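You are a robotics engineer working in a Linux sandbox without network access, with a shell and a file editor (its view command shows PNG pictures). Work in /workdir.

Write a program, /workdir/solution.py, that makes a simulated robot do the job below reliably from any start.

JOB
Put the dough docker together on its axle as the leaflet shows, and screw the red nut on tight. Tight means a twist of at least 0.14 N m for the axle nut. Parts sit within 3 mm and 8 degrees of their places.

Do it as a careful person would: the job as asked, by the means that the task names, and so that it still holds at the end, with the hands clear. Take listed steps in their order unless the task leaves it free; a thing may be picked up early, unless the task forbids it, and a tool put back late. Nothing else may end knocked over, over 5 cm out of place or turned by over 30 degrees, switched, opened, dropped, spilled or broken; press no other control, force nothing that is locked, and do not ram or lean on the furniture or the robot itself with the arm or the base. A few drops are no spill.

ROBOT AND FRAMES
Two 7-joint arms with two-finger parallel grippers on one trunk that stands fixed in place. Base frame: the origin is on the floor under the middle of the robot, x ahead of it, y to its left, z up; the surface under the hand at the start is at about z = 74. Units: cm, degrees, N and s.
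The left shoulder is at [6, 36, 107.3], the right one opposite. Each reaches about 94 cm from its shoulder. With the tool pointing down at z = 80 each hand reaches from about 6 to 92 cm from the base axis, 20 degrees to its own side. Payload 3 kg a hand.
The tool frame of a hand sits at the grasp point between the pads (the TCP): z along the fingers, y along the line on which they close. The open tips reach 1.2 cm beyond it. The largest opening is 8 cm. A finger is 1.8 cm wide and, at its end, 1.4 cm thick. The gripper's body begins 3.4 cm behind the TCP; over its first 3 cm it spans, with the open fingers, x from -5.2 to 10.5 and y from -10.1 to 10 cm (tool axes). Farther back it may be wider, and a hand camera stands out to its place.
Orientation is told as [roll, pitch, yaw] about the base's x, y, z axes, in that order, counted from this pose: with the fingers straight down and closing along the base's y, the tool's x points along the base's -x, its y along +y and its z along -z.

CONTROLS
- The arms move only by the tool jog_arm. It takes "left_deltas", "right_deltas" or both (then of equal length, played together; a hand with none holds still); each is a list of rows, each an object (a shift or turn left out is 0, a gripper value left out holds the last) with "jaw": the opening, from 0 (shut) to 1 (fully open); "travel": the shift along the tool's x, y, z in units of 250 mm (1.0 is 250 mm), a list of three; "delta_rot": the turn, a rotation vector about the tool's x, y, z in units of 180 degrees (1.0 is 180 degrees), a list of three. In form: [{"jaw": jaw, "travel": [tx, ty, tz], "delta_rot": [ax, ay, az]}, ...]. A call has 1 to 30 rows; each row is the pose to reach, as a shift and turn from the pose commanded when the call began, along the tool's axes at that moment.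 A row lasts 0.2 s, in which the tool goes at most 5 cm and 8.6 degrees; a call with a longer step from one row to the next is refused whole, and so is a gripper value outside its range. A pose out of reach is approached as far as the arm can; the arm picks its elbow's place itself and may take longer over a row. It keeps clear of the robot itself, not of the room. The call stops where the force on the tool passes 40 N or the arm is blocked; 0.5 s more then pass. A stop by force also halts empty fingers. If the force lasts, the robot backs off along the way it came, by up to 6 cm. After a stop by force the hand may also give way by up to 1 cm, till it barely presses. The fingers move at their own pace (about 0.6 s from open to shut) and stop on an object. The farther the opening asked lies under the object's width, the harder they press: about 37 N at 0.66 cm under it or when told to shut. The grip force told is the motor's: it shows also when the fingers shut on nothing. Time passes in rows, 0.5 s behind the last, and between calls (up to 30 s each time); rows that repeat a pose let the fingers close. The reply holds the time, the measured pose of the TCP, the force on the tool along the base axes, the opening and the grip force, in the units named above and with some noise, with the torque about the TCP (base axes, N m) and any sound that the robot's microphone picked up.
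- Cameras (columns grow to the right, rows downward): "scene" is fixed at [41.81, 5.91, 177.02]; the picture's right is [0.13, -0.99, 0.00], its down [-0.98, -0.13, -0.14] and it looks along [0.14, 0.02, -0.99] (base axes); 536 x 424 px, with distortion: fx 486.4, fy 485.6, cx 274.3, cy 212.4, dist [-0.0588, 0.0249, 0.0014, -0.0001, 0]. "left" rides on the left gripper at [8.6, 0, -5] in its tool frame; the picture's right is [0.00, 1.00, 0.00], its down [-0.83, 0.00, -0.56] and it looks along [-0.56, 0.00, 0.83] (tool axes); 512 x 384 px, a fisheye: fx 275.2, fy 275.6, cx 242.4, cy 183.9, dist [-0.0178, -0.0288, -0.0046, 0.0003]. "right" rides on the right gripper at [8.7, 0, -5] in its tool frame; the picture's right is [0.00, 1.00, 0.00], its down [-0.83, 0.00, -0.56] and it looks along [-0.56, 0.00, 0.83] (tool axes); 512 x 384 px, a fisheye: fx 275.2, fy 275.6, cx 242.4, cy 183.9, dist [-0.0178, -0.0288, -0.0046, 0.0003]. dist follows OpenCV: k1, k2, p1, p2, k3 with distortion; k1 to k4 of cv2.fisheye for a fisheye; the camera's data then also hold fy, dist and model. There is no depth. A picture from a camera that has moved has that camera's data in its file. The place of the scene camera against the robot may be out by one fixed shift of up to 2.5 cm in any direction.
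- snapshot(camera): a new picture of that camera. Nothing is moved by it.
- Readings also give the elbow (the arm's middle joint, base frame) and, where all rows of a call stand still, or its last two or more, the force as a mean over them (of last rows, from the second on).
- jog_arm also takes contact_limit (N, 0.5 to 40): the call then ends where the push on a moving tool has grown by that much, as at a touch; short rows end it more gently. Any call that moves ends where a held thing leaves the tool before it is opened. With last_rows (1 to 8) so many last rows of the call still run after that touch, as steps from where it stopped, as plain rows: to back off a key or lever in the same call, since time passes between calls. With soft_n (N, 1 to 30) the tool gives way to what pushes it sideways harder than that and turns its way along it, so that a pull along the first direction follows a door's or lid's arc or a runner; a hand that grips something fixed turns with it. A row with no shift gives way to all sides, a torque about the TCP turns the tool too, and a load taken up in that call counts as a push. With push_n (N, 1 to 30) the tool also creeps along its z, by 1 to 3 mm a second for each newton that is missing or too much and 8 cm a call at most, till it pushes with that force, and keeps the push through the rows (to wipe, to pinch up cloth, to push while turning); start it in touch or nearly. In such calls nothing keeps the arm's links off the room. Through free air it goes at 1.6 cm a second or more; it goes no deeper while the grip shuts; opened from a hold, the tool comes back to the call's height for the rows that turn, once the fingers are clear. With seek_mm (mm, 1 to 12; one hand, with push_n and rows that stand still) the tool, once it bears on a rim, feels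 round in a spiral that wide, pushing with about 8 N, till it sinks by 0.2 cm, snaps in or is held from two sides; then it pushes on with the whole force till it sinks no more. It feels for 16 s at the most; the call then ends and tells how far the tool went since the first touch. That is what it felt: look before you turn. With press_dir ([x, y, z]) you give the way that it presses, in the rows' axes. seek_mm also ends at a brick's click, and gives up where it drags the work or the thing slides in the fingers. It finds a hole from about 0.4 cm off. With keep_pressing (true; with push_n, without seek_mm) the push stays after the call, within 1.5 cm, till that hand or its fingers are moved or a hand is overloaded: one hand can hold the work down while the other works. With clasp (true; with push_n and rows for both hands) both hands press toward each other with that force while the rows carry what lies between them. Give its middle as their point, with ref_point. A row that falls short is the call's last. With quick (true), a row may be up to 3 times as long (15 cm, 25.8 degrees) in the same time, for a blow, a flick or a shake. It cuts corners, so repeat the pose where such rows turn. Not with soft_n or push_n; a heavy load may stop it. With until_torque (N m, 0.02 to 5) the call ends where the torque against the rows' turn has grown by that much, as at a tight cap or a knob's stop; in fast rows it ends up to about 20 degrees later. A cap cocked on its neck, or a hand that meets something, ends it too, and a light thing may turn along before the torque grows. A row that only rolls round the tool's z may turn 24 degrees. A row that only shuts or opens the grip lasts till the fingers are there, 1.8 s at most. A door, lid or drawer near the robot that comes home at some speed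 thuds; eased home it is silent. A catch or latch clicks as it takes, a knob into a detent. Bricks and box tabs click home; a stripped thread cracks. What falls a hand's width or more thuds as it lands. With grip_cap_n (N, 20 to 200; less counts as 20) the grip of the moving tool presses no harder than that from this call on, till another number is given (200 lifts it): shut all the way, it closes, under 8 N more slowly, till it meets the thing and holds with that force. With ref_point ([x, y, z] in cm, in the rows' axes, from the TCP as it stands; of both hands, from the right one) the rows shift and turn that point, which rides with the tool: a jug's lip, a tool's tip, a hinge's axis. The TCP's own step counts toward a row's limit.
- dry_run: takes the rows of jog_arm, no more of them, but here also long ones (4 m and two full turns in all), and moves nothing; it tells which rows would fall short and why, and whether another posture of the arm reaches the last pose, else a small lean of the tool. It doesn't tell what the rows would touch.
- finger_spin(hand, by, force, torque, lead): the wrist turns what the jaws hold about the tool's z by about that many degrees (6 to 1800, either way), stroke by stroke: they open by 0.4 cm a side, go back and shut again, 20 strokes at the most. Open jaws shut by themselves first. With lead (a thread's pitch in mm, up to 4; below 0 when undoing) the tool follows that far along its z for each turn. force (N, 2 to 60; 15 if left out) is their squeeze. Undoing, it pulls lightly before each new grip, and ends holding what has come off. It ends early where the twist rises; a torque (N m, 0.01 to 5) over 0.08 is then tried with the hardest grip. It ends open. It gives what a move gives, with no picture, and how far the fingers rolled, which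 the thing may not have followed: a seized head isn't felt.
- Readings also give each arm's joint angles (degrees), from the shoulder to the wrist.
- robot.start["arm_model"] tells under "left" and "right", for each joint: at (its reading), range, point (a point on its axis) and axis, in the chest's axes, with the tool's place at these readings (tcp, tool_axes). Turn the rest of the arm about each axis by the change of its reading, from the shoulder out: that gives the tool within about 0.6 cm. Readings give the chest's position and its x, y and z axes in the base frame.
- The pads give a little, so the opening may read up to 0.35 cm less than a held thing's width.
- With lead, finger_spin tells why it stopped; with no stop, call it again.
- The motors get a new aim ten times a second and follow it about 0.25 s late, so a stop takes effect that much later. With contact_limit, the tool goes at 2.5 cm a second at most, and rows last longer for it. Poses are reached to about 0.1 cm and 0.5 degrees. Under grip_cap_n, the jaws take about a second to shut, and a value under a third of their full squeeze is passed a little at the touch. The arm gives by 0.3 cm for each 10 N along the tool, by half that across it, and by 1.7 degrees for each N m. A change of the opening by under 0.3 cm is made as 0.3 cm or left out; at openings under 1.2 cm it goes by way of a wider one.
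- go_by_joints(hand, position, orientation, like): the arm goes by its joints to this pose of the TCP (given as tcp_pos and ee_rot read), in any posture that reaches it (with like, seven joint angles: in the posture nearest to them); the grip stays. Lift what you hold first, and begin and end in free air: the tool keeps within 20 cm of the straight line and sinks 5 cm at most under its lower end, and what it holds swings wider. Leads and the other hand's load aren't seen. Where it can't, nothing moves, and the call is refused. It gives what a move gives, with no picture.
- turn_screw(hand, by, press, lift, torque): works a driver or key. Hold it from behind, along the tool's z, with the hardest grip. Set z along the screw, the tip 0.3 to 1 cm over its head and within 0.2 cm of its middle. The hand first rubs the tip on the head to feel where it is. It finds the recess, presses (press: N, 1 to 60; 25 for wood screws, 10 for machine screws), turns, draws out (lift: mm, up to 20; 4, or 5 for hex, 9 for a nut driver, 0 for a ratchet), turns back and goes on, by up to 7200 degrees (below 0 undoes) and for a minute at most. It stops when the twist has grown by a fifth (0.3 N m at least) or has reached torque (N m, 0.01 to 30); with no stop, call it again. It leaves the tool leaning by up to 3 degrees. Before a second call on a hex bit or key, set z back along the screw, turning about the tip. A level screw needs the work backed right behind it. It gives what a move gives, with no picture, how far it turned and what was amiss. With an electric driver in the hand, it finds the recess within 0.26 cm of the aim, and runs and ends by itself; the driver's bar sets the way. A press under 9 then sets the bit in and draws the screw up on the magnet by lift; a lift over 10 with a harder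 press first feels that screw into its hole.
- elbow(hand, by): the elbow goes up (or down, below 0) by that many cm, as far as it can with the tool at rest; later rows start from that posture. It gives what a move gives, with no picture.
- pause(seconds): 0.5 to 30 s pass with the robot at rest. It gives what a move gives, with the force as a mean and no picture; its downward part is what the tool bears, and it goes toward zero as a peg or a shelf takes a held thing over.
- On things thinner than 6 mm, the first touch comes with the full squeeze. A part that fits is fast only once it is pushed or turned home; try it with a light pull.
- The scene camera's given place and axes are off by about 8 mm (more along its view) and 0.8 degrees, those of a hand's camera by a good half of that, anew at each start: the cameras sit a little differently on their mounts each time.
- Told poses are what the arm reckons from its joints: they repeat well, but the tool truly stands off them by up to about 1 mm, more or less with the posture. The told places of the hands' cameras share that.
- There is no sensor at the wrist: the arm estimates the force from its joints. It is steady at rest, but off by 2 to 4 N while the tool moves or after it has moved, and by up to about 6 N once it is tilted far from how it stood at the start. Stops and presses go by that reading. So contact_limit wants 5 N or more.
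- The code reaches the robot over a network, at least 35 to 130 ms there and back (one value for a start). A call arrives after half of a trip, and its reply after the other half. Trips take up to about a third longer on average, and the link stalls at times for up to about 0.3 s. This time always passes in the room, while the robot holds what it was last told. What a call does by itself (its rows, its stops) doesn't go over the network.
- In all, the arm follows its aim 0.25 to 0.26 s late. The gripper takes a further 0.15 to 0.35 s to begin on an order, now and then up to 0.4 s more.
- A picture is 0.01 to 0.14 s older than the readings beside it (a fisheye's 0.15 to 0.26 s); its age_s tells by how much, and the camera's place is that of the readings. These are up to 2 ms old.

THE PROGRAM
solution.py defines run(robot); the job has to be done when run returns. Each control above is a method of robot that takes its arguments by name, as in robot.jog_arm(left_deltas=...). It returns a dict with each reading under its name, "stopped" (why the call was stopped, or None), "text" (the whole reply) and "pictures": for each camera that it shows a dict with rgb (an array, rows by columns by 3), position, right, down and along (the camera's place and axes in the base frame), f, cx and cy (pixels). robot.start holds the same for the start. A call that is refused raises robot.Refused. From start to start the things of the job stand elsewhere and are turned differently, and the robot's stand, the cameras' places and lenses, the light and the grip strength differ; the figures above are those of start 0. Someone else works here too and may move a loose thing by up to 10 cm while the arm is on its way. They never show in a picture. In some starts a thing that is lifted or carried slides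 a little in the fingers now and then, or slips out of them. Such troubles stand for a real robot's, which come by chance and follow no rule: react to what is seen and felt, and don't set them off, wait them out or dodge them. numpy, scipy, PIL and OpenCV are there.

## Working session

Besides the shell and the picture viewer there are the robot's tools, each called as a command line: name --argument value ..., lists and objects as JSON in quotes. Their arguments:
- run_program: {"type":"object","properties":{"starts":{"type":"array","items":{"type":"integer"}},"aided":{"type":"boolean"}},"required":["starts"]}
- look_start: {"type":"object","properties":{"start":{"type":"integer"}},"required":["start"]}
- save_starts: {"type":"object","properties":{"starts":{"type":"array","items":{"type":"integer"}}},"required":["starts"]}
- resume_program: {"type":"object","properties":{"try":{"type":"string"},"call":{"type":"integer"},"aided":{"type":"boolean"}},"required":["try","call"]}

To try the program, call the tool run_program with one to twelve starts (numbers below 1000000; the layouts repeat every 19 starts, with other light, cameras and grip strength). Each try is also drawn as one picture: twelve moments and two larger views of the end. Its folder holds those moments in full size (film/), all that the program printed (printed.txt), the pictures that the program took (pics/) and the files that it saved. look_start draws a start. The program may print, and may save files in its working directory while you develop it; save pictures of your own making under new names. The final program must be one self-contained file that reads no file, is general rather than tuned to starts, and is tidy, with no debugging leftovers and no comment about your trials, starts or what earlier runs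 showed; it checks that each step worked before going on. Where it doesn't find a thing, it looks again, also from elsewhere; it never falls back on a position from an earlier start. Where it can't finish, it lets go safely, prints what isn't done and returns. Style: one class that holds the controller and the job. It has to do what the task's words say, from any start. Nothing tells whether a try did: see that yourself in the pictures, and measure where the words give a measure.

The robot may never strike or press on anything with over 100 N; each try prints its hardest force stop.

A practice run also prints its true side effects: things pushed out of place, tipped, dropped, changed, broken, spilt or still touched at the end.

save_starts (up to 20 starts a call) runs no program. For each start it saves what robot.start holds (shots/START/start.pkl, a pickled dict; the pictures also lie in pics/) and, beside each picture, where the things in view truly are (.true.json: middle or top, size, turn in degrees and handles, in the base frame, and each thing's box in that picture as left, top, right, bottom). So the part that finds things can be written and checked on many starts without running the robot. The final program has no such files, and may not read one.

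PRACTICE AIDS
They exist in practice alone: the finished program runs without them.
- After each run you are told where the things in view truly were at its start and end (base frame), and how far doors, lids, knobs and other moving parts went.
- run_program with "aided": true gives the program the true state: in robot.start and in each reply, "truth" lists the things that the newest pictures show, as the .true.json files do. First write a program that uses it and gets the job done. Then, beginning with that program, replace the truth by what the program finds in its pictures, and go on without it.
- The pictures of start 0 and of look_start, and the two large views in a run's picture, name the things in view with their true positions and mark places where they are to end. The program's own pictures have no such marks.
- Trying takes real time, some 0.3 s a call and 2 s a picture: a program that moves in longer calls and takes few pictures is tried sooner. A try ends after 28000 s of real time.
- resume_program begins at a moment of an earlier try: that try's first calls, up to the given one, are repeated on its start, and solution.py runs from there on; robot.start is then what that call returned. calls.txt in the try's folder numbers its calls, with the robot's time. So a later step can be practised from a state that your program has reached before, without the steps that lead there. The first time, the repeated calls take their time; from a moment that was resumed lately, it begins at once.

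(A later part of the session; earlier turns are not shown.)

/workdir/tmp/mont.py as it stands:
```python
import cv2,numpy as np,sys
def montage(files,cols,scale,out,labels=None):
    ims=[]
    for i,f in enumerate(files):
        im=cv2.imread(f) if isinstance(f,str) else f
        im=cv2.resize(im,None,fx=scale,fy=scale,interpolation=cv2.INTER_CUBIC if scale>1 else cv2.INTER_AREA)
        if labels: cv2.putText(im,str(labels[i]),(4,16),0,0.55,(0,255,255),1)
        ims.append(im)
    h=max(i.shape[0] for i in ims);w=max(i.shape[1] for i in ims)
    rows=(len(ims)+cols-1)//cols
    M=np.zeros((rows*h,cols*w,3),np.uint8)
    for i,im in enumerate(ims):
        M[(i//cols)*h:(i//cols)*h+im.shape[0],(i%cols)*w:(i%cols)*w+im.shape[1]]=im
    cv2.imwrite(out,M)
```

View /workdir/tmp/a.png

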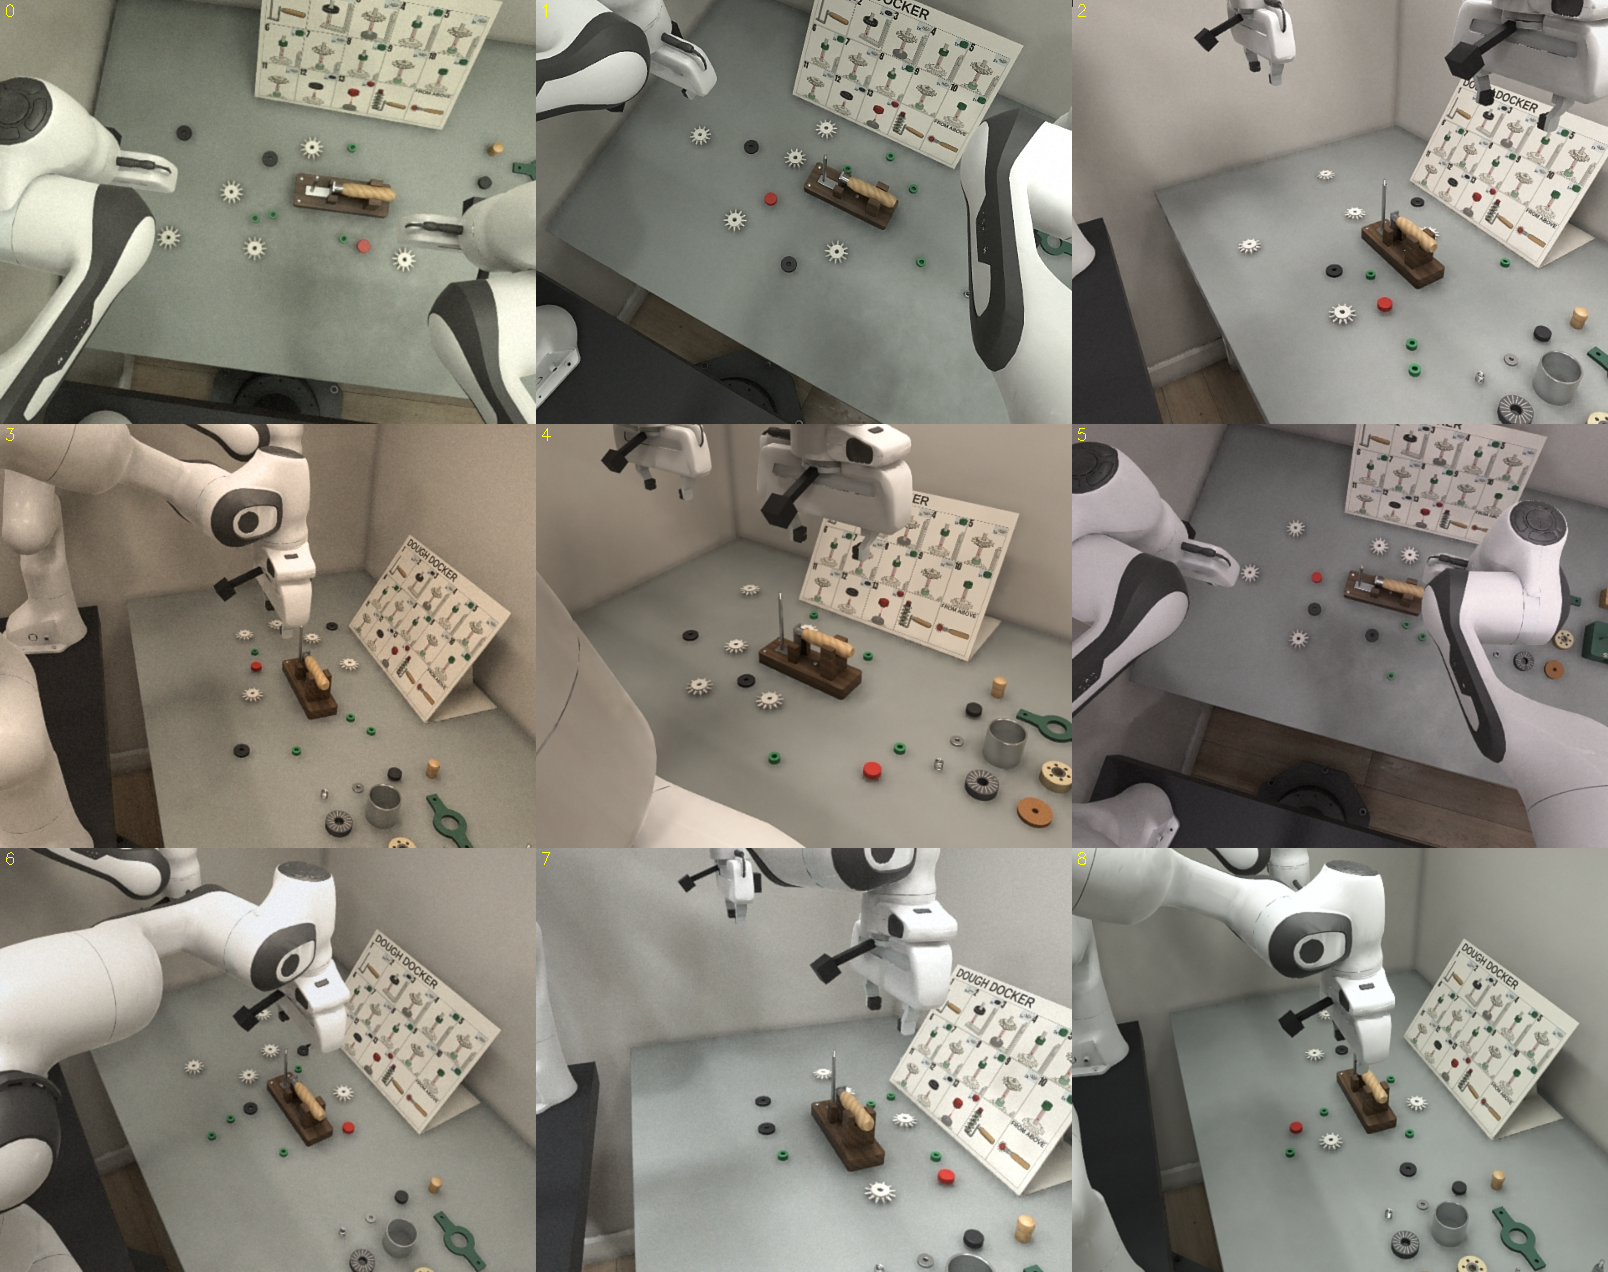

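View /workdir/tmp/b.png

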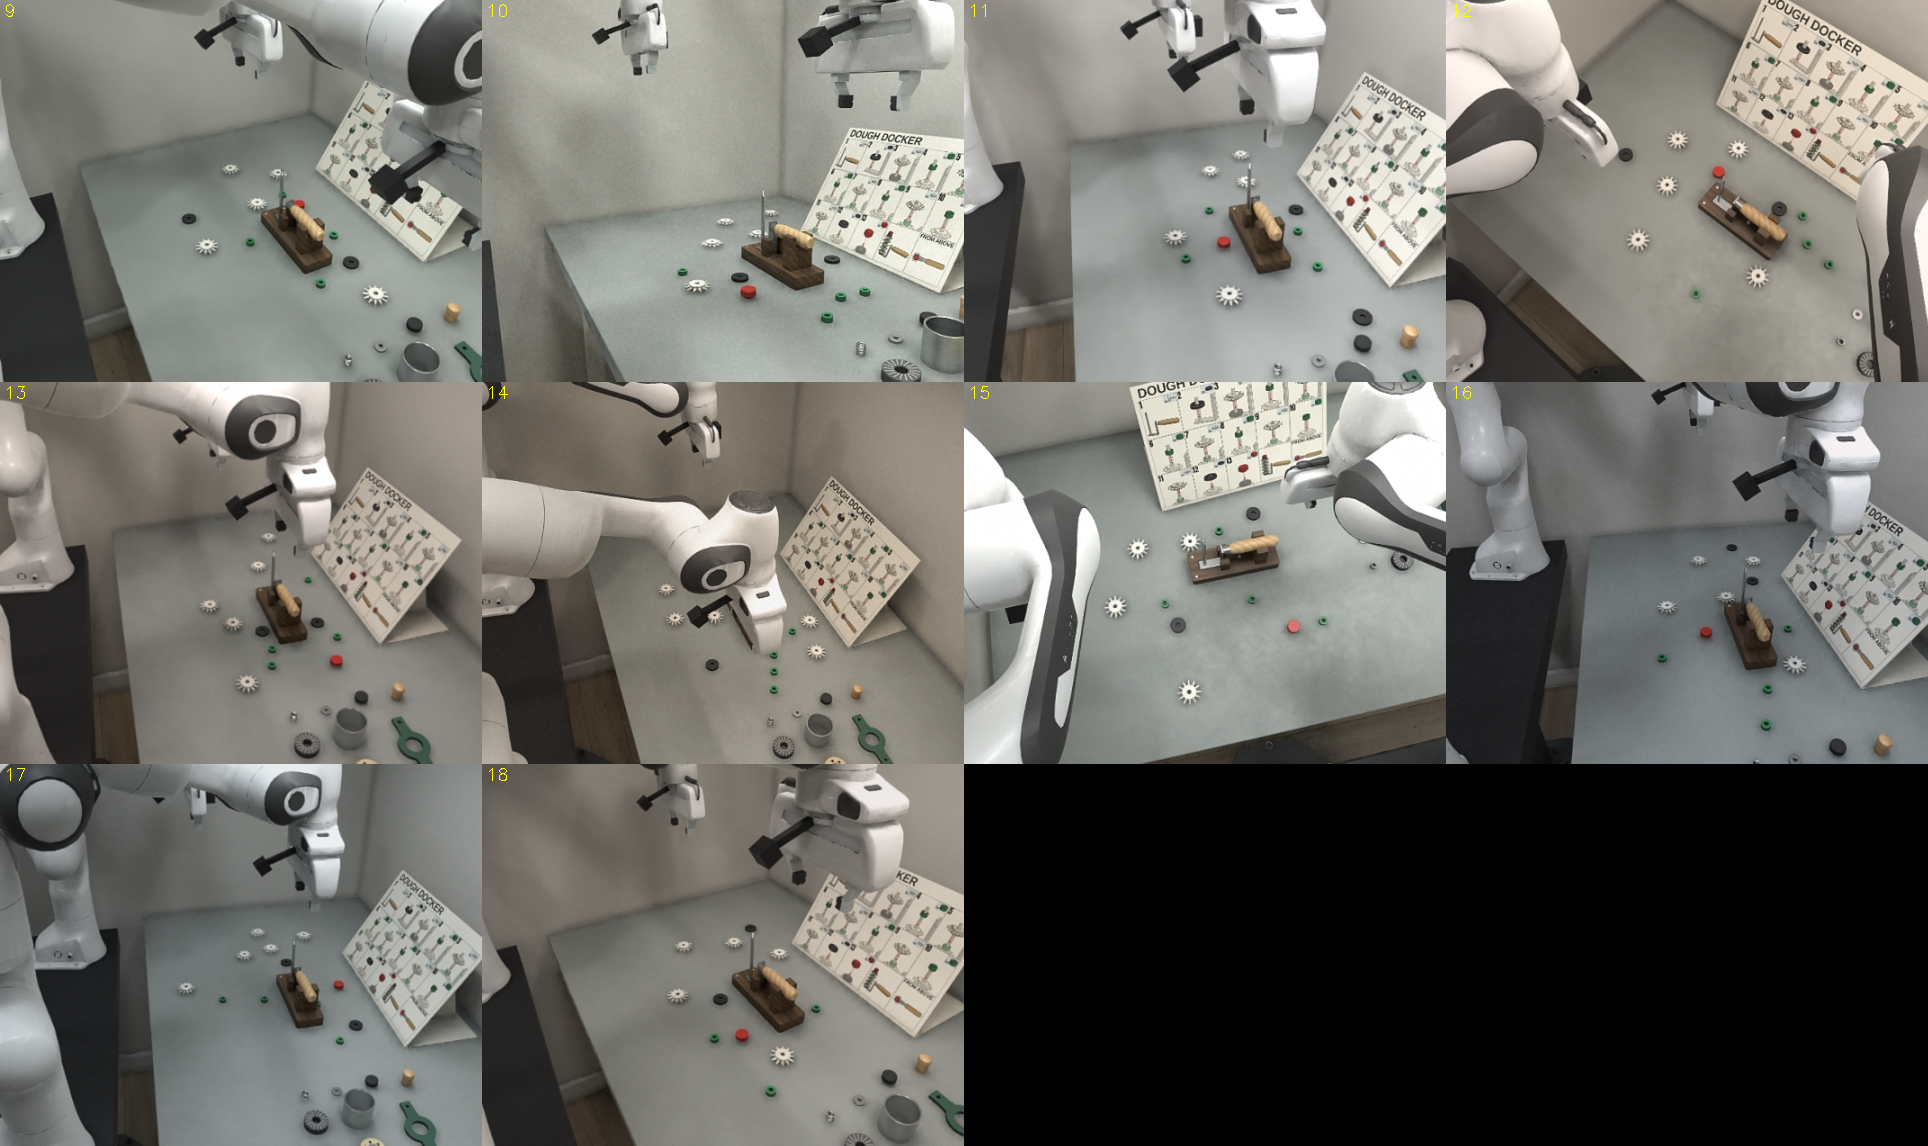

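```bash
cd /workdir; mkdir -p dev; cat > dev/base.py <<'E'
import numpy as np, cv2, pickle
from scipy.spatial.transform import Rotation as Rot
R0=np.diag([-1.,1,-1])
def ori(roll=0,pitch=0,yaw=0):
    return Rot.from_euler('xyz',[roll,pitch,yaw],degrees=True).as_matrix()@R0
class Base:
    def __init__(s,robot):
        s.robot=robot; s.last=robot.start; s.log=[]
        s.jaw={'left':1.0,'right':1.0}
    def pose(s,h):
        return np.array(s.last[h+'_tcp_pos'],float),ori(*s.last[h+'_ee_rot'])
    def call(s,name,**k):
        r=getattr(s.robot,name)(**k)
        if 'left_tcp_pos' in r: s.last=r
        return r
    def rows(s,h,pts,step=4.5,turn=8.0):
        p0,Ra=s.pose(h); rows=[]; pp,Rp=p0,Ra
        for p,R in pts:
            p=np.array(p,float); R=Rp if R is None else R
            rv=Rot.from_matrix(Rp.T@R).as_rotvec()
            n=int(max(1,np.ceil(np.linalg.norm(p-pp)/step),np.ceil(np.degrees(np.linalg.norm(rv))/turn)))
            for i in range(1,n+1):
                q=pp+(p-pp)*i/n; Q=Rp@Rot.from_rotvec(rv*i/n).as_matrix()
                rows.append({'travel':list(map(float,Ra.T@(q-p0)/25)),'delta_rot':list(map(float,Rot.from_matrix(Ra.T@Q).as_rotvec()/np.pi))})
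            pp,Rp=p,R
        return rows
    def move(s,h,p,R=None,jaw=None,step=4.5,hold=0,**k):
        rows=s.rows(h,[(p,R)],step)
        rows+= [dict(rows[-1]) for _ in range(hold)]
        if jaw is not None:
            for r in rows: r['jaw']=jaw
        return s.call('jog_arm',**{h+'_deltas':rows[:30]},**k)
    def snap(s,cam,tag=''):
        r=s.robot.snapshot(camera=cam)
        pic=r['pictures'][cam]
        s.log.append((tag,cam,pic,{k:v for k,v in s.last.items() if k!='pictures'}))
        return pic
    def save(s):
        pickle.dump(s.log,open('log.pkl','wb'))
E
cat dev/base.py > solution.py; cat >> solution.py <<'E'
def run(robot):
    b=Base(robot)
    r=b.move('right',[70,-8,100],ori(0,-15,0)); print(r['text']); print(list(r.keys()), list(r.get('pictures',{}).keys()))
    r=robot.snapshot(camera='right'); print(r['text']); print(list(r.keys()))
    b.snap('right','leaf')
    for y in (0,-9,-18):
        b.move('right',[80,y,101],ori(0,-5,0)); b.snap('right','leaf')
    for y in (-18,-9):
        b.move('right',[76,y,92],ori(0,-5,0)); b.snap('right','leaf')
    b.move('right',[70,-9,100],ori(0,0,0))
    b.move('right',[55,-20,100],ori(0,0,0))
    b.move('right',[51.6,-20.1,79],ori(0,0,0)); b.snap('right','wheel')
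    b.move('right',[53.2,-11.3,79],ori(0,0,0)); b.snap('right','nut')
    b.move('right',[53.2,-11.3,90],ori(0,0,0))
    b.move('right',[52,-25,105],ori(0,0,0))
    b.move('left',[63.3,2.0,94],ori(0,0,0)); b.snap('left','axle')
    b.move('left',[55,2.0,94],ori(0,0,0))
    b.move('left',[53,2.0,86],ori(0,-30,0)); b.snap('left','axle')
    b.move('left',[55,14,94],ori(0,0,0))
    b.move('left',[56.2,12.1,78],ori(0,0,0)); b.snap('left','spacer')
    b.move('left',[69.5,14.7,79],ori(0,0,0)); b.snap('left','disc')
    b.save()
E
python3 - <<'E'
import pickle,numpy as np,cv2
d=pickle.load(open('/workdir/shots/0/start.pkl','rb'))['pictures']['scene']
K=np.array([[d['f'],0,d['cx']],[0,d['fy'],d['cy']],[0,0,1]])
for px in [(254,96),(442,129),(294,207),(388,216),(297,172),(391,180)]:
    u=cv2.undistortPoints(np.array([[px]],float),K,d['dist'])[0,0]
    r=d['right']*u[0]+d['down']*u[1]+d['along']
    print(px,d['position']+r*(74-d['position'][2])/r[2])
E
```

```text
(254, 96) [82.12783957 15.88699896 74.        ]
(442, 129) [ 80.22018021 -26.42549034  74.        ]
(294, 207) [58.43317366  3.87848266 74.        ]
(388, 216) [ 59.19062947 -16.36651286  74.        ]
(297, 172) [66.15469996  4.21152842 74.        ]
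(391, 180) [ 67.14421094 -16.24011287  74.        ]
```

run_program --starts '[0]'

```text
start 0: the program ran to its end; ended at 29 s after 31 calls; force stops 0; side effects: none; picture: runs/003_start0/film.png
truly, at the start (base frame, cm): end disc middle [69.5, 10.7, 74.4], turned -173.0 degrees; pin wheel middle [51.6, -20.1, 74.6], turned -120.0 degrees; wheel spacer middle [56.2, 12.1, 74.5], turned 8.0 degrees; pin wheel middle [49.7, 29.7, 74.6], turned -41.0 degrees; wheel spacer middle [57.5, 8.5, 74.5], turned 13.0 degrees; pin wheel middle [49.8, 11.3, 74.6], turned 67.0 degrees; wheel spacer middle [54.3, -7.0, 74.5], turned -157.0 degrees; pin wheel middle [61.1, 17.9, 74.6], turned 85.0 degrees; wheel spacer middle [74.3, -6.7, 74.5], turned -58.0 degrees; pin wheel middle [73.1, 2.0, 74.6], turned 48.0 degrees; end disc middle [72.9, 30.1, 74.4], turned -106.0 degrees; axle nut middle [53.2, -11.3, 74.9], turned -172.0 degrees; docker frame middle [63.3, -6.4, 82.8], turned -90.0 degrees; stone spring middle [55.3, -36.5, 74.8], turned -90.0 degrees; crank washer middle [62.3, -36.5, 74.2], turned -90.0 degrees; crank nut middle [70.3, -36.0, 74.9], turned -90.0 degrees
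truly, at the end (base frame, cm): end disc middle [69.5, 10.7, 74.4], turned -173.0 degrees; pin wheel middle [51.6, -20.1, 74.6], turned -120.0 degrees; wheel spacer middle [56.2, 12.1, 74.5], turned 8.0 degrees; pin wheel middle [49.7, 29.7, 74.6], turned -41.0 degrees; wheel spacer middle [57.5, 8.5, 74.5], turned 13.0 degrees; pin wheel middle [49.8, 11.3, 74.6], turned 67.0 degrees; wheel spacer middle [54.3, -7.0, 74.5], turned -157.0 degrees; pin wheel middle [61.1, 17.9, 74.6], turned 85.0 degrees; wheel spacer middle [74.3, -6.7, 74.5], turned -58.0 degrees; pin wheel middle [73.1, 2.0, 74.6], turned 48.0 degrees; end disc middle [72.9, 30.1, 74.4], turned -106.0 degrees; axle nut middle [53.2, -11.3, 74.9], turned -172.0 degrees; docker frame middle [63.3, -6.4, 82.8], turned -90.0 degrees; dough docker leaflet middle [91.7, -5.5, 87.3], turned -93.0 degrees; stone spring middle [55.3, -36.5, 74.8], turned -90.0 degrees; crank washer middle [62.3, -36.5, 74.2], turned -90.0 degrees
time: 1.8
left_tcp_pos: [54.92, 31.37, 108.22]
left_ee_rot: [0.0, 0.0, 0.0]
left_force: [-2.0, 0.5, 0.3]
left_wrist_torque: [-0.09, -0.21, 0.03]
left_grip_width: 8.0
left_grip_force: 0.2
left_joint angles: [1.5, -10.0, 3.7, 128.3, 0.7, 61.7, 4.9]
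left_elbow: [8.61, 35.4, 139.79]
right_tcp_pos: [70.0, -8.03, 100.02]
right_ee_rot: [-0.2, -14.6, 0.1]
right_force: [0.4, -0.5, 1.7]
right_wrist_torque: [0.09, 0.07, -0.03]
right_grip_width: 8.0
right_grip_force: 0.0
right_joint angles: [19.1, 23.8, 6.2, 100.5, -12.7, 43.3, 32.7]
right_elbow: [24.8, -28.49, 132.91]
right joints allow a turn about the tool's z of: [90.0, -260.0]
chest position: [-0.04, -0.01, 107.32]
chest axes: [[1.0, 0.0001, 0.0003], [-0.0001, 1.0, 0.0001], [-0.0003, -0.0001, 1.0]]
['stopped', 'text', 'time', 'left_tcp_pos', 'left_ee_rot', 'left_force', 'left_wrist_torque', 'left_grip_width', 'left_grip_force', 'left_joint angles', 'left_elbow', 'right_tcp_pos', 'right_ee_rot', 'right_force', 'right_wrist_torque', 'right_grip_width', 'right_grip_force', 'right_joint angles', 'right_elbow', "right joints allow a turn about the tool's z of", 'chest position', 'chest axes', 'pictures'] []
taken
['stopped', 'text', 'taken', 'pictures']
```

```bash
cd /workdir; ls runs/003_start0 runs/003_start0/pics; cat runs/003_start0/calls.txt | head -8; python3 -c "
import sys,pickle,cv2; sys.path.insert(0,'tmp')
from mont import *
L=pickle.load(open('runs/003_start0/log.pkl','rb'))
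ims=[p['rgb'][...,::-1].copy() for t,c,p,r in L]
montage(ims[:6],3,1.25,'tmp/a.png',range(6))
montage(ims[6:],3,1.25,'tmp/b.png',range(6,12))
"
```

```text
runs/003_start0:
calls.txt
film
film.png
log.pkl
pics
printed.txt
solution.py

runs/003_start0/pics:
000_left.json
000_left.png
000_right.json
000_right.png
000_scene.json
000_scene.png
002_right.json
002_right.png
003_right.json
003_right.png
005_right.json
005_right.png
008_right.json
008_right.png
010_right.json
010_right.png
012_right.json
012_right.png
014_right.json
014_right.png
019_right.json
019_right.png
021_right.json
021_right.png
026_left.json
026_left.png
030_left.json
030_left.png
033_left.json
033_left.png
036_left.json
036_left.png
1 1.8 s jog_arm
2 1.9 s snapshot
3 2.0 s snapshot
4 4.4 s jog_arm
5 4.5 s snapshot
6 5.8 s jog_arm
7 5.9 s snapshot
8 6.9 s jog_arm
```

View /workdir/tmp/a.png

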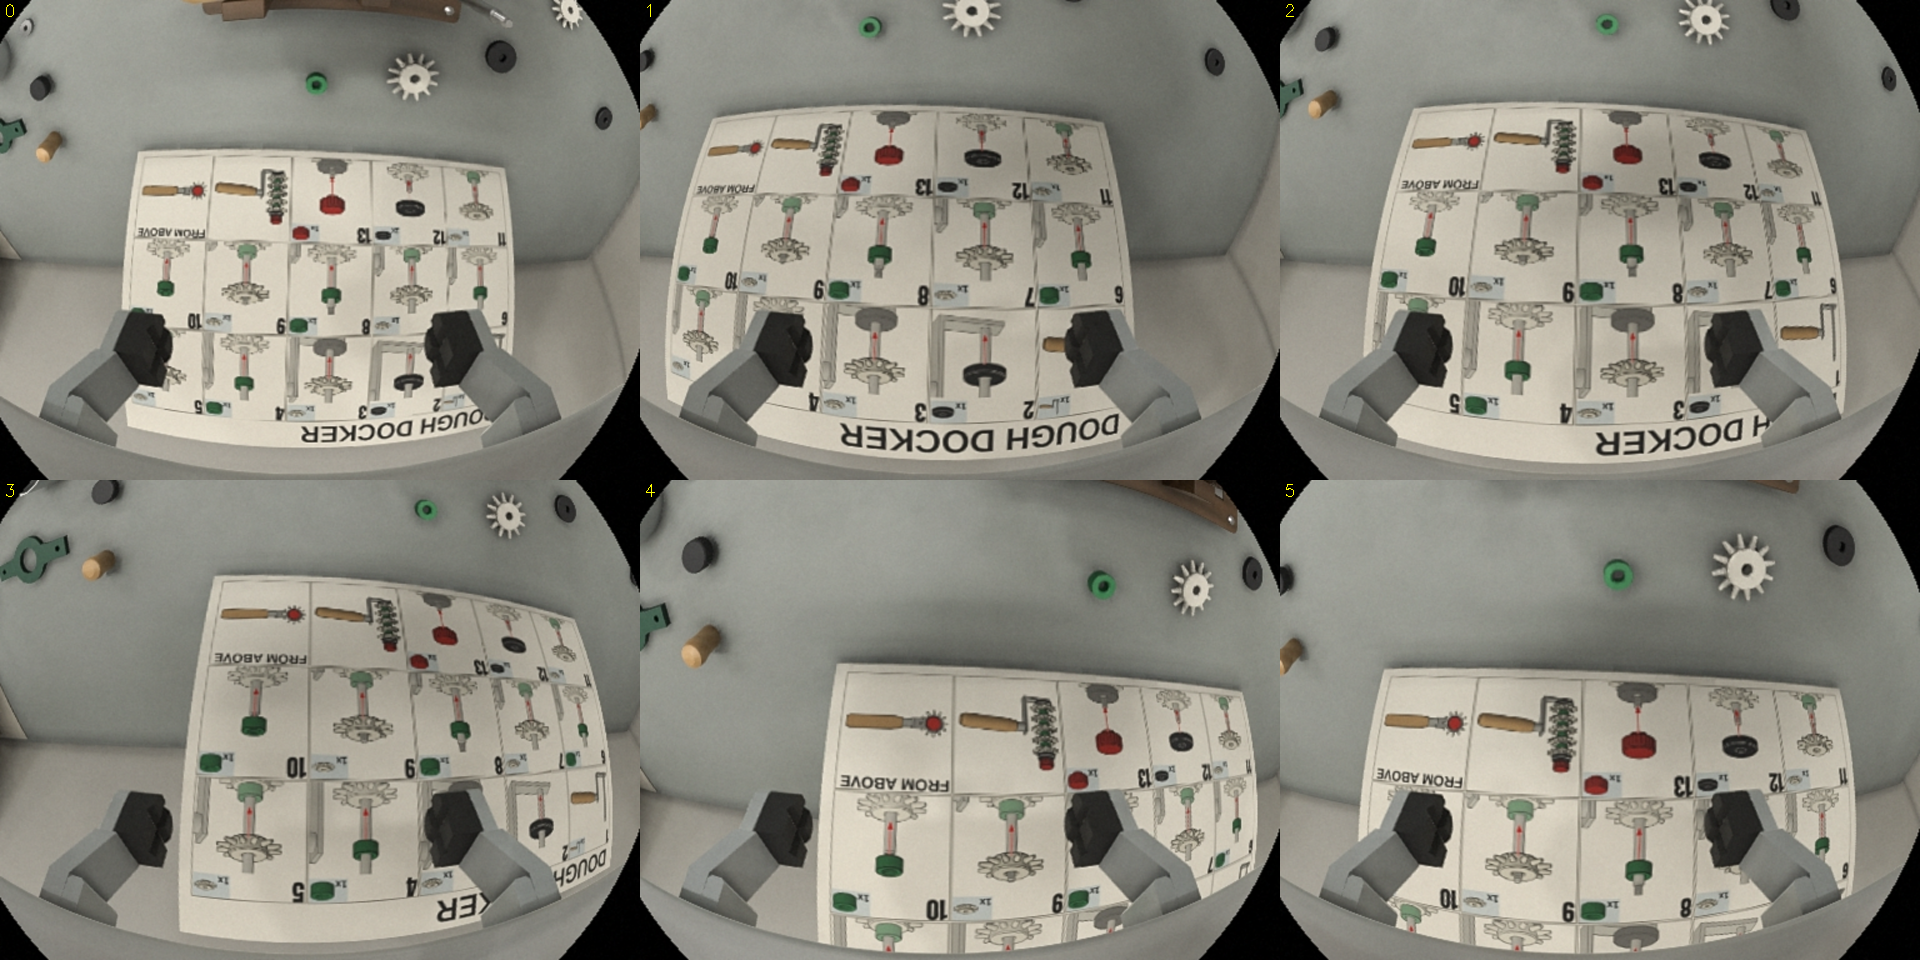

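View /workdir/tmp/b.png

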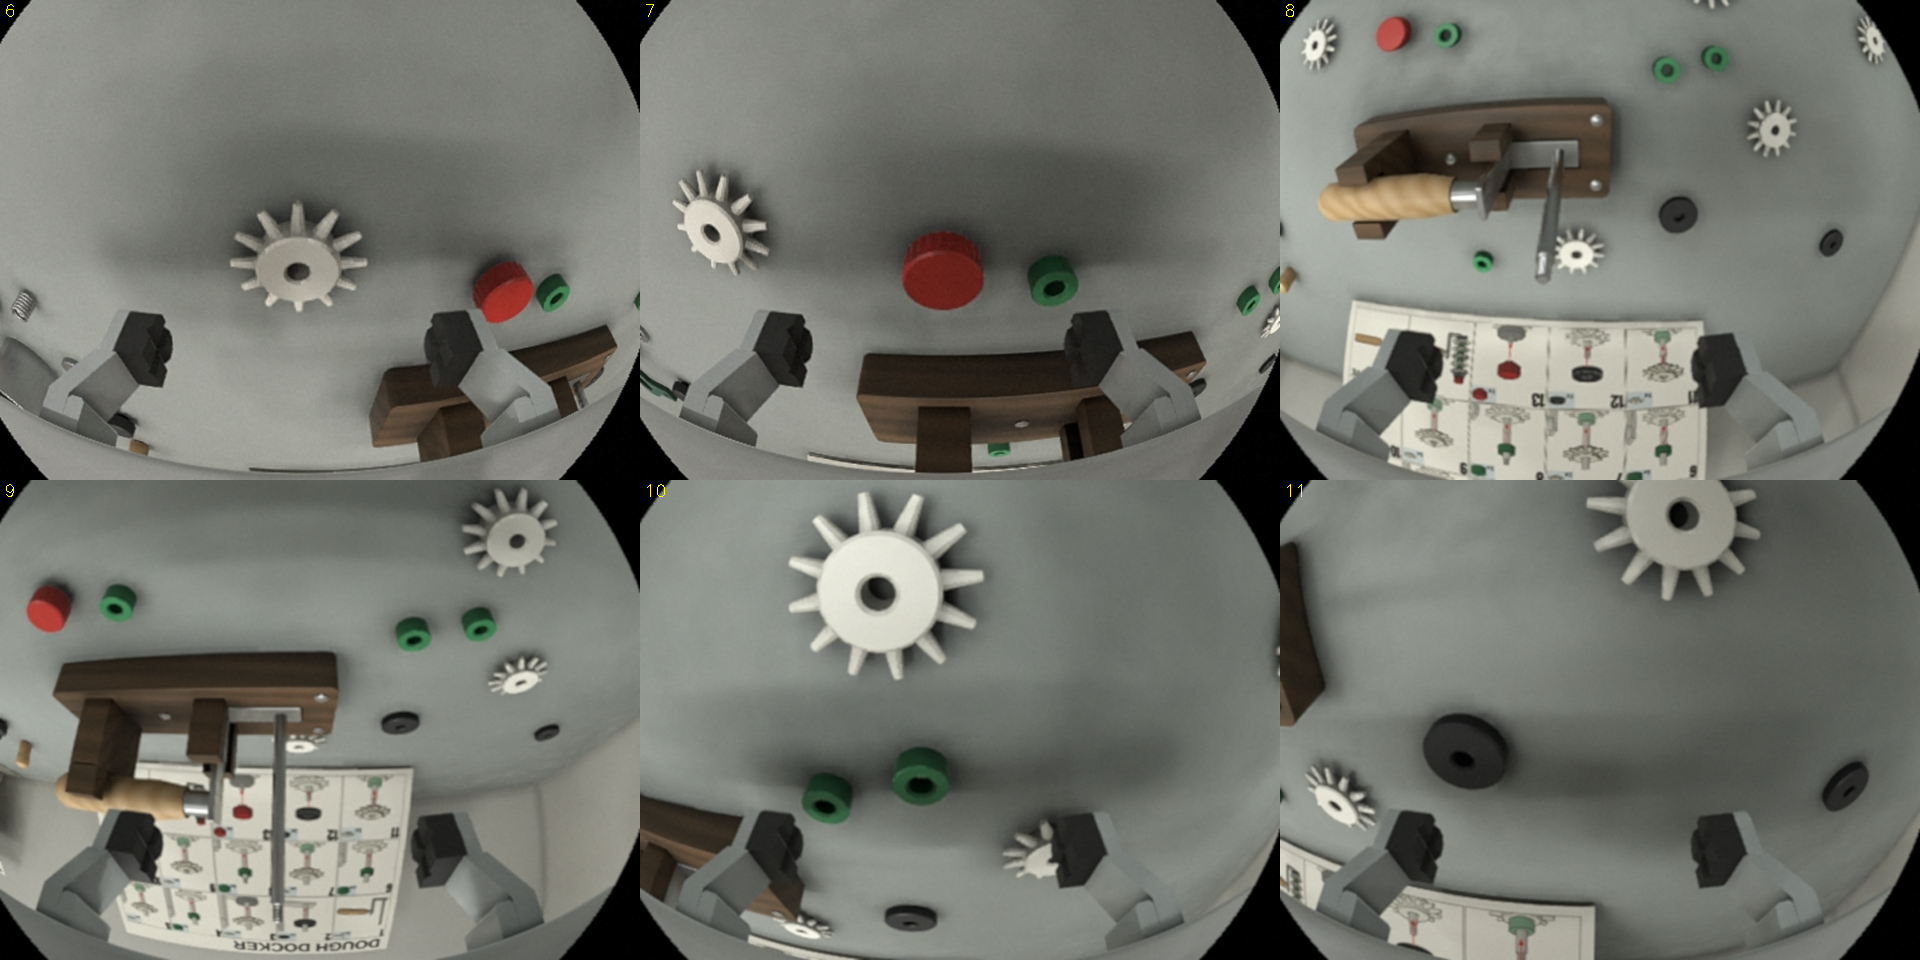

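View /workdir/runs/003_start0/film.png

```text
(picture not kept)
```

```bash
cd /workdir; python3 -c "
import sys,pickle,cv2; sys.path.insert(0,'tmp')
from mont import *
L=pickle.load(open('runs/003_start0/log.pkl','rb'))
ims=[p['rgb'][...,::-1].copy() for t,c,p,r in L]
def crop(i,x,y,w=100,g=1):
    c=ims[i][max(0,y-w//2):y+w//2,max(0,x-w//2):x+w//2]
    c=(255*(c/255.)**g).astype('uint8')
    return cv2.resize(c,(480,480),interpolation=cv2.INTER_CUBIC)
montage([crop(8,212,205,60),crop(9,222,340,60),crop(9,200,220,130),crop(8,190,135,130),crop(6,115,280,90,.5),crop(7,242,218,90),crop(10,225,240,70),crop(11,148,218,90,.5),crop(6,238,205,130),crop(10,195,85,170),cv2.resize(ims[5][160:280,150:330][::-1,::-1],(480,320),interpolation=cv2.INTER_CUBIC),cv2.resize(ims[1][230:350,180:360][::-1,::-1],(480,320),interpolation=cv2.INTER_CUBIC)],4,1,'tmp/a.png')
"
```

```text
(no output)
```

View /workdir/tmp/a.png

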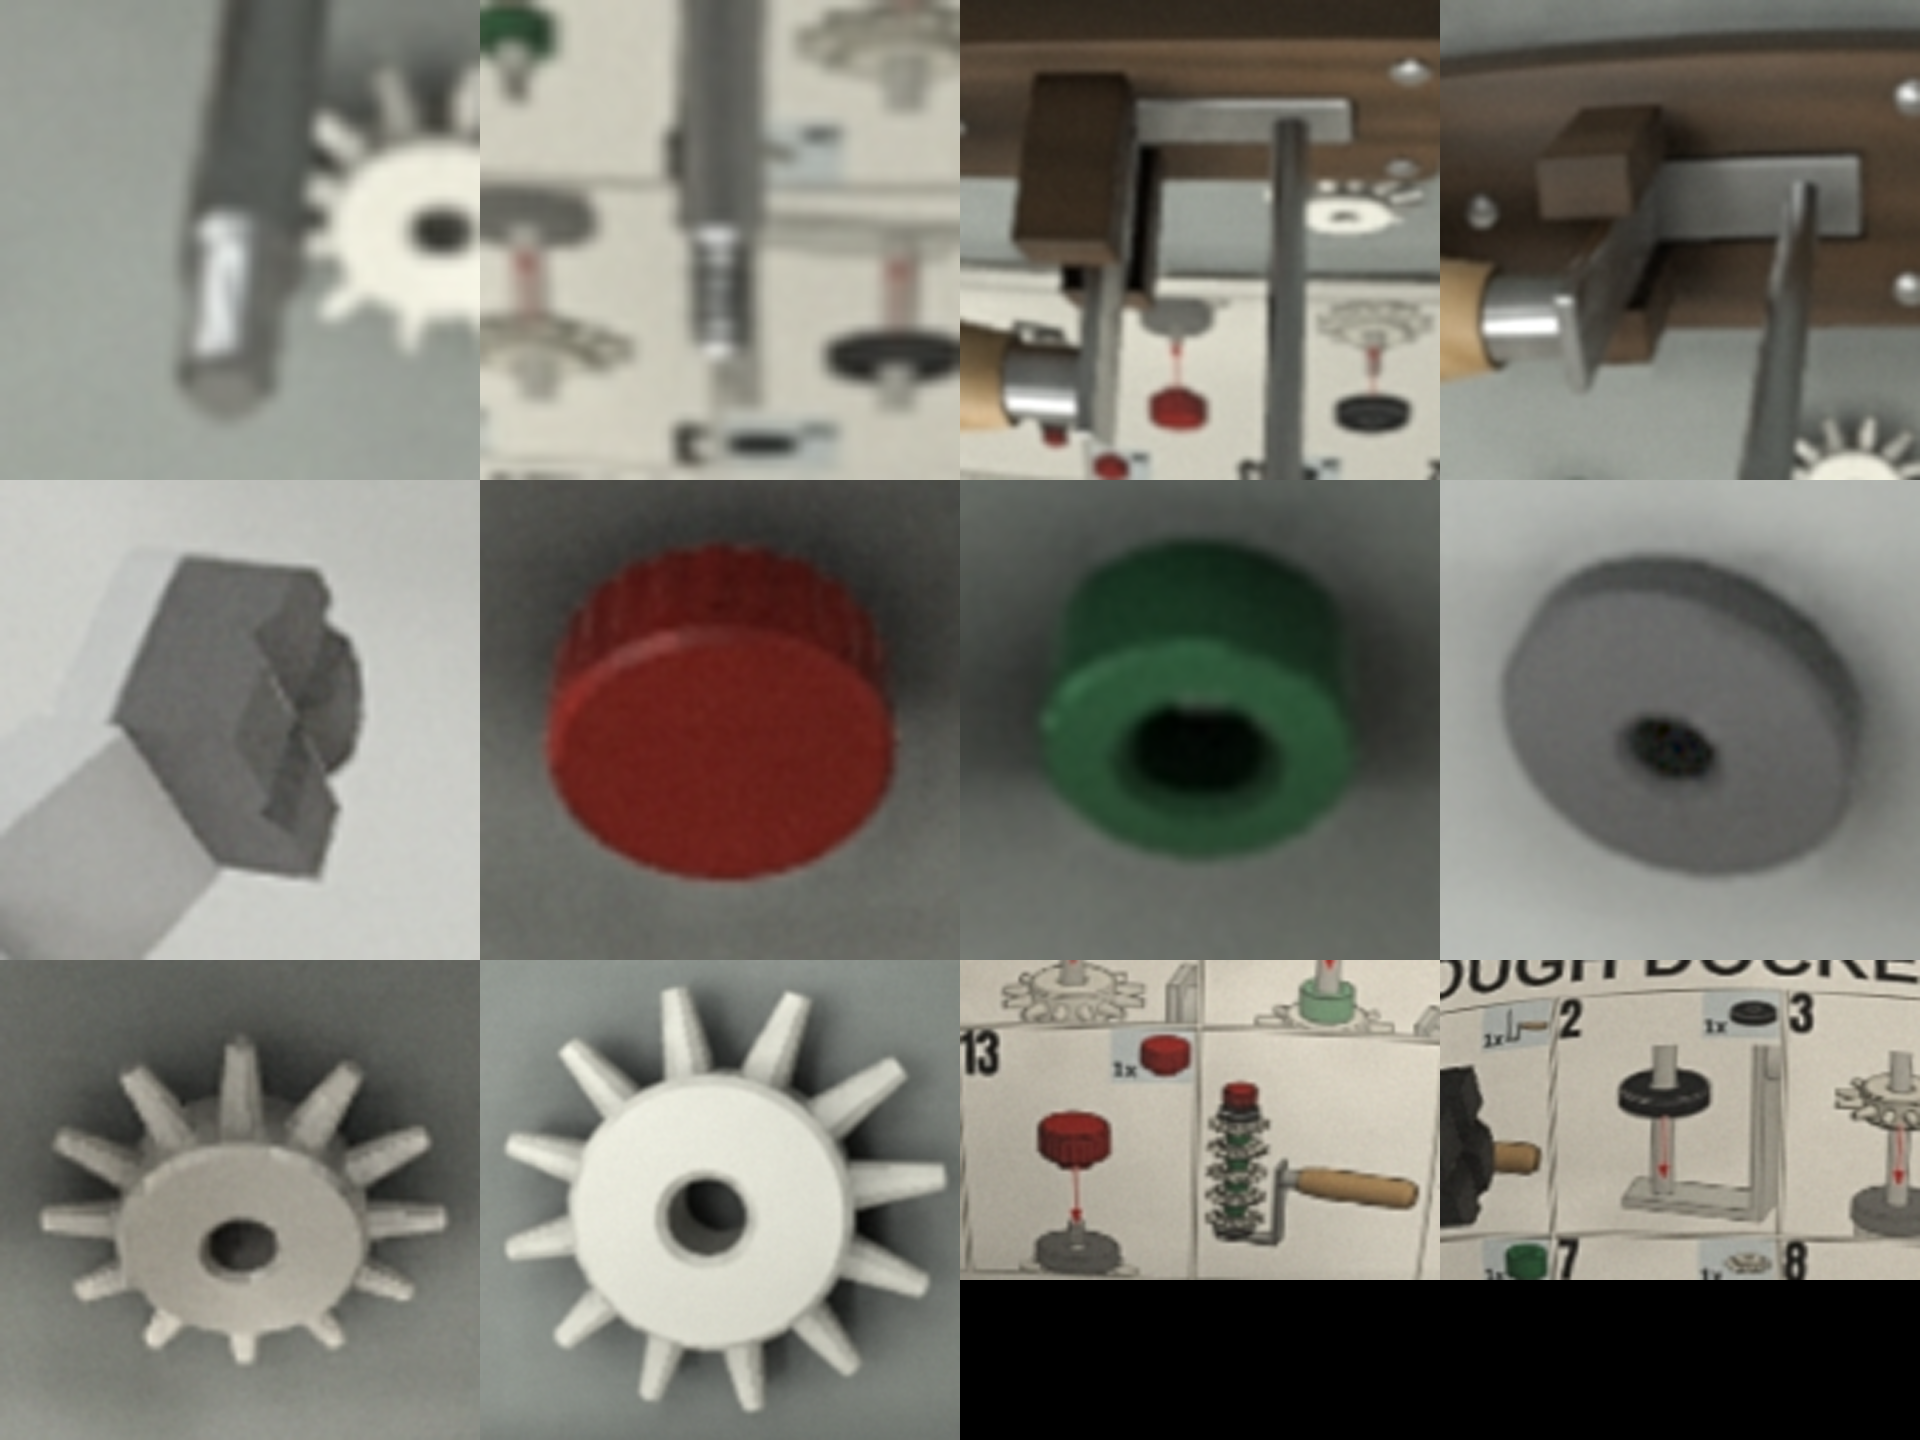

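```bash
cd /workdir; cat dev/base.py > solution.py; cat >> solution.py <<'E'
def R(yaw=0,tilt=0):
    return Rot.from_euler('z',yaw,degrees=True).as_matrix()@ori(0,tilt,0)
def run(robot):
    b=Base(robot)
    def shot(h,p,yaw,tilt,tag):
        r=b.move(h,p,R(yaw,tilt),hold=2); b.snap(h,tag); print(tag,p,yaw,tilt,r[h+'_tcp_pos'],r[h+'_ee_rot'],r[h+'_joint angles'],r['stopped'])
    b.move('right',[45,-42,108],R())
    h='left'
    shot(h,[58,18,104],0,20,'survey')
    shot(h,[78,18,104],0,5,'survey')
    for yaw in (0,80,0,-90,-170,-90): shot(h,[56,16,95],yaw,10,'cal')
    shot(h,[56,16,95],0,25,'cal')
    for yaw in (0,60,0,-60,-120,-60,0): shot(h,[63.3,1.2,92],yaw,0,'axle')
    shot(h,[63.3,1.2,98],0,20,'axle')
    b.move(h,[60,25,100],R())
    for p,yaw,tilt in (([84,36,75.4],0,0),([86,36,75.4],0,0),([88,36,75.4],0,-8),([90,35,75.4],0,-15),([91.3,24.4,75.4],0,-25),([91.3,24.4,75.4],0,-35)):
        rows=b.rows(h,[([70,30,85],R()),(p,R(yaw,tilt))],step=8)
        r=robot.dry_run(left_deltas=rows); print(p,yaw,tilt,{k:v for k,v in r.items() if k!='pictures'})
    b.move(h,[45,42,108],R())
    h='right'
    shot(h,[58,-15,104],0,20,'survey')
    shot(h,[76,-15,104],0,5,'survey')
    for yaw in (0,80,0,-90,-170,-90): shot(h,[54,-14,95],yaw,10,'cal')
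    shot(h,[54,-14,95],0,25,'cal')
    for yaw in (0,60,0,-60,0): shot(h,[63.3,1.2,92],yaw,0,'axle')
    b.save()
E
```

```text
(no output)
```

run_program --starts '[0]'

```text
start 0: the program ran to its end; ended at 94 s after 71 calls; force stops 0; side effects: none; picture: runs/004_start0/film.png
truly, at the start (base frame, cm): end disc middle [69.5, 10.7, 74.4], turned -173.0 degrees; pin wheel middle [51.6, -20.1, 74.6], turned -120.0 degrees; wheel spacer middle [56.2, 12.1, 74.5], turned 8.0 degrees; pin wheel middle [49.7, 29.7, 74.6], turned -41.0 degrees; wheel spacer middle [57.5, 8.5, 74.5], turned 13.0 degrees; pin wheel middle [49.8, 11.3, 74.6], turned 67.0 degrees; wheel spacer middle [54.3, -7.0, 74.5], turned -157.0 degrees; pin wheel middle [61.1, 17.9, 74.6], turned 85.0 degrees; wheel spacer middle [74.3, -6.7, 74.5], turned -58.0 degrees; pin wheel middle [73.1, 2.0, 74.6], turned 48.0 degrees; end disc middle [72.9, 30.1, 74.4], turned -106.0 degrees; axle nut middle [53.2, -11.3, 74.9], turned -172.0 degrees; docker frame middle [63.3, -6.4, 82.8], turned -90.0 degrees; stone spring middle [55.3, -36.5, 74.8], turned -90.0 degrees; crank washer middle [62.3, -36.5, 74.2], turned -90.0 degrees; crank nut middle [70.3, -36.0, 74.9], turned -90.0 degrees
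truly, at the end (base frame, cm): end disc middle [69.5, 10.7, 74.4], turned -173.0 degrees; pin wheel middle [51.6, -20.1, 74.6], turned -120.0 degrees; wheel spacer middle [56.2, 12.1, 74.5], turned 8.0 degrees; pin wheel middle [49.7, 29.7, 74.6], turned -41.0 degrees; wheel spacer middle [57.5, 8.5, 74.5], turned 13.0 degrees; pin wheel middle [49.8, 11.3, 74.6], turned 67.0 degrees; wheel spacer middle [54.3, -7.0, 74.5], turned -157.0 degrees; pin wheel middle [61.1, 17.9, 74.6], turned 85.0 degrees; wheel spacer middle [74.3, -6.7, 74.5], turned -58.0 degrees; pin wheel middle [73.1, 2.0, 74.6], turned 48.0 degrees; end disc middle [72.9, 30.1, 74.4], turned -106.0 degrees; axle nut middle [53.2, -11.3, 74.9], turned -172.0 degrees; docker frame middle [63.3, -6.4, 82.8], turned -90.0 degrees; dough docker leaflet middle [91.7, -5.5, 87.3], turned -93.0 degrees; crank nut middle [70.3, -36.0, 74.9], turned -90.0 degrees; crank washer middle [62.3, -36.5, 74.2], turned -90.0 degrees
33, 1.2, 92.0] [-0.4, -0.2, -59.8] [15.2, 31.9, 18.4, 98.1, -11.6, 51.9, -21.7] None
axle [63.3, 1.2, 92] 0 0 [63.3, 1.2, 91.99] [0.0, 0.0, -0.1] [24.4, 30.8, 7.9, 98.3, -5.2, 51.4, 34.3] None
axle [63.3, 1.2, 98] 0 20 [63.3, 1.18, 98.05] [0.0, 19.8, -0.1] [20.9, 38.7, 10.9, 73.9, 3.1, 85.1, 29.7] None
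[84, 36, 75.4] 0 0 {'stopped': None, 'text': 'every row is in reach', 'every row is in reach': ''}
[86, 36, 75.4] 0 0 {'stopped': None, 'text': 'every row is in reach', 'every row is in reach': ''}
[88, 36, 75.4] 0 -8 {'stopped': None, 'text': 'every row is in reach', 'every row is in reach': ''}
[90, 35, 75.4] 0 -15 {'stopped': None, 'text': 'every row is in reach', 'every row is in reach': ''}
[91.3, 24.4, 75.4] 0 -25 {'stopped': None, 'text': 'every row is in reach', 'every row is in reach': ''}
[91.3, 24.4, 75.4] 0 -35 {'stopped': None, 'text': 'every row is in reach', 'every row is in reach': ''}
survey [58, -15, 104] 0 20 [58.06, -15.04, 103.99] [0.1, 20.0, 0.0] [15.7, 15.2, 4.3, 100.7, 5.8, 83.0, 18.4] None
survey [76, -15, 104] 0 5 [76.0, -15.01, 103.98] [-0.4, 4.9, 0.1] [15.2, 40.5, 2.0, 62.6, -0.2, 81.8, 16.6] None
cal [54, -14, 95] 0 10 [53.96, -13.9, 95.12] [0.4, 9.9, 0.0] [18.0, 10.0, 5.7, 123.0, 4.1, 56.0, 21.1] None
cal [54, -14, 95] 80 10 [54.01, -14.05, 94.95] [0.2, 9.9, 80.0] [15.8, 9.0, 11.0, 125.3, -12.0, 52.6, -45.3] None
cal [54, -14, 95] 0 10 [54.02, -13.93, 94.99] [-0.5, 10.2, -0.1] [17.7, 10.5, 6.1, 122.4, 3.0, 56.7, 22.0] None
cal [54, -14, 95] -90 10 [54.0, -14.06, 95.0] [0.2, 10.1, -89.8] [21.0, 4.8, 1.9, 133.3, 14.6, 38.7, 101.6] None
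cal [54, -14, 95] -170 10 [54.0, -13.94, 95.06] [0.0, 10.2, -142.9] [108.1, 70.5, -94.5, 131.0, 81.3, 75.5, 118.8] None
cal [54, -14, 95] -90 10 [54.02, -14.0, 94.92] [0.0, 10.1, -89.8] [102.8, 62.7, -92.5, 127.0, 75.8, 79.8, 65.9] None
cal [54, -14, 95] 0 25 [54.0, -14.07, 95.03] [-0.2, 25.1, -0.3] [84.2, 51.1, -77.9, 106.7, 48.9, 94.9, -10.8] None
axle [63.3, 1.2, 92] 0 0 [63.18, 1.32, 92.02] [0.2, -0.1, 0.4] [84.6, 63.1, -72.7, 90.8, 62.5, 74.2, 1.4] None
axle [63.3, 1.2, 92] 60 0 [63.38, 1.18, 92.02] [0.1, 0.1, 59.6] [81.8, 57.6, -66.7, 90.8, 55.5, 70.2, -55.4] None
axle [63.3, 1.2, 92] 0 0 [63.22, 1.15, 91.97] [0.1, -0.1, 0.1] [84.6, 63.2, -72.8, 90.9, 62.4, 74.2, 1.6] None
axle [63.3, 1.2, 92] -60 0 [63.34, 1.21, 92.01] [0.0, -0.2, -60.0] [85.4, 67.4, -76.7, 90.0, 66.7, 77.7, 60.7] None
axle [63.3, 1.2, 92] 0 0 [63.3, 1.23, 92.0] [0.0, 0.1, 0.0] [84.0, 62.7, -72.2, 90.4, 61.7, 74.1, 2.1] None
```

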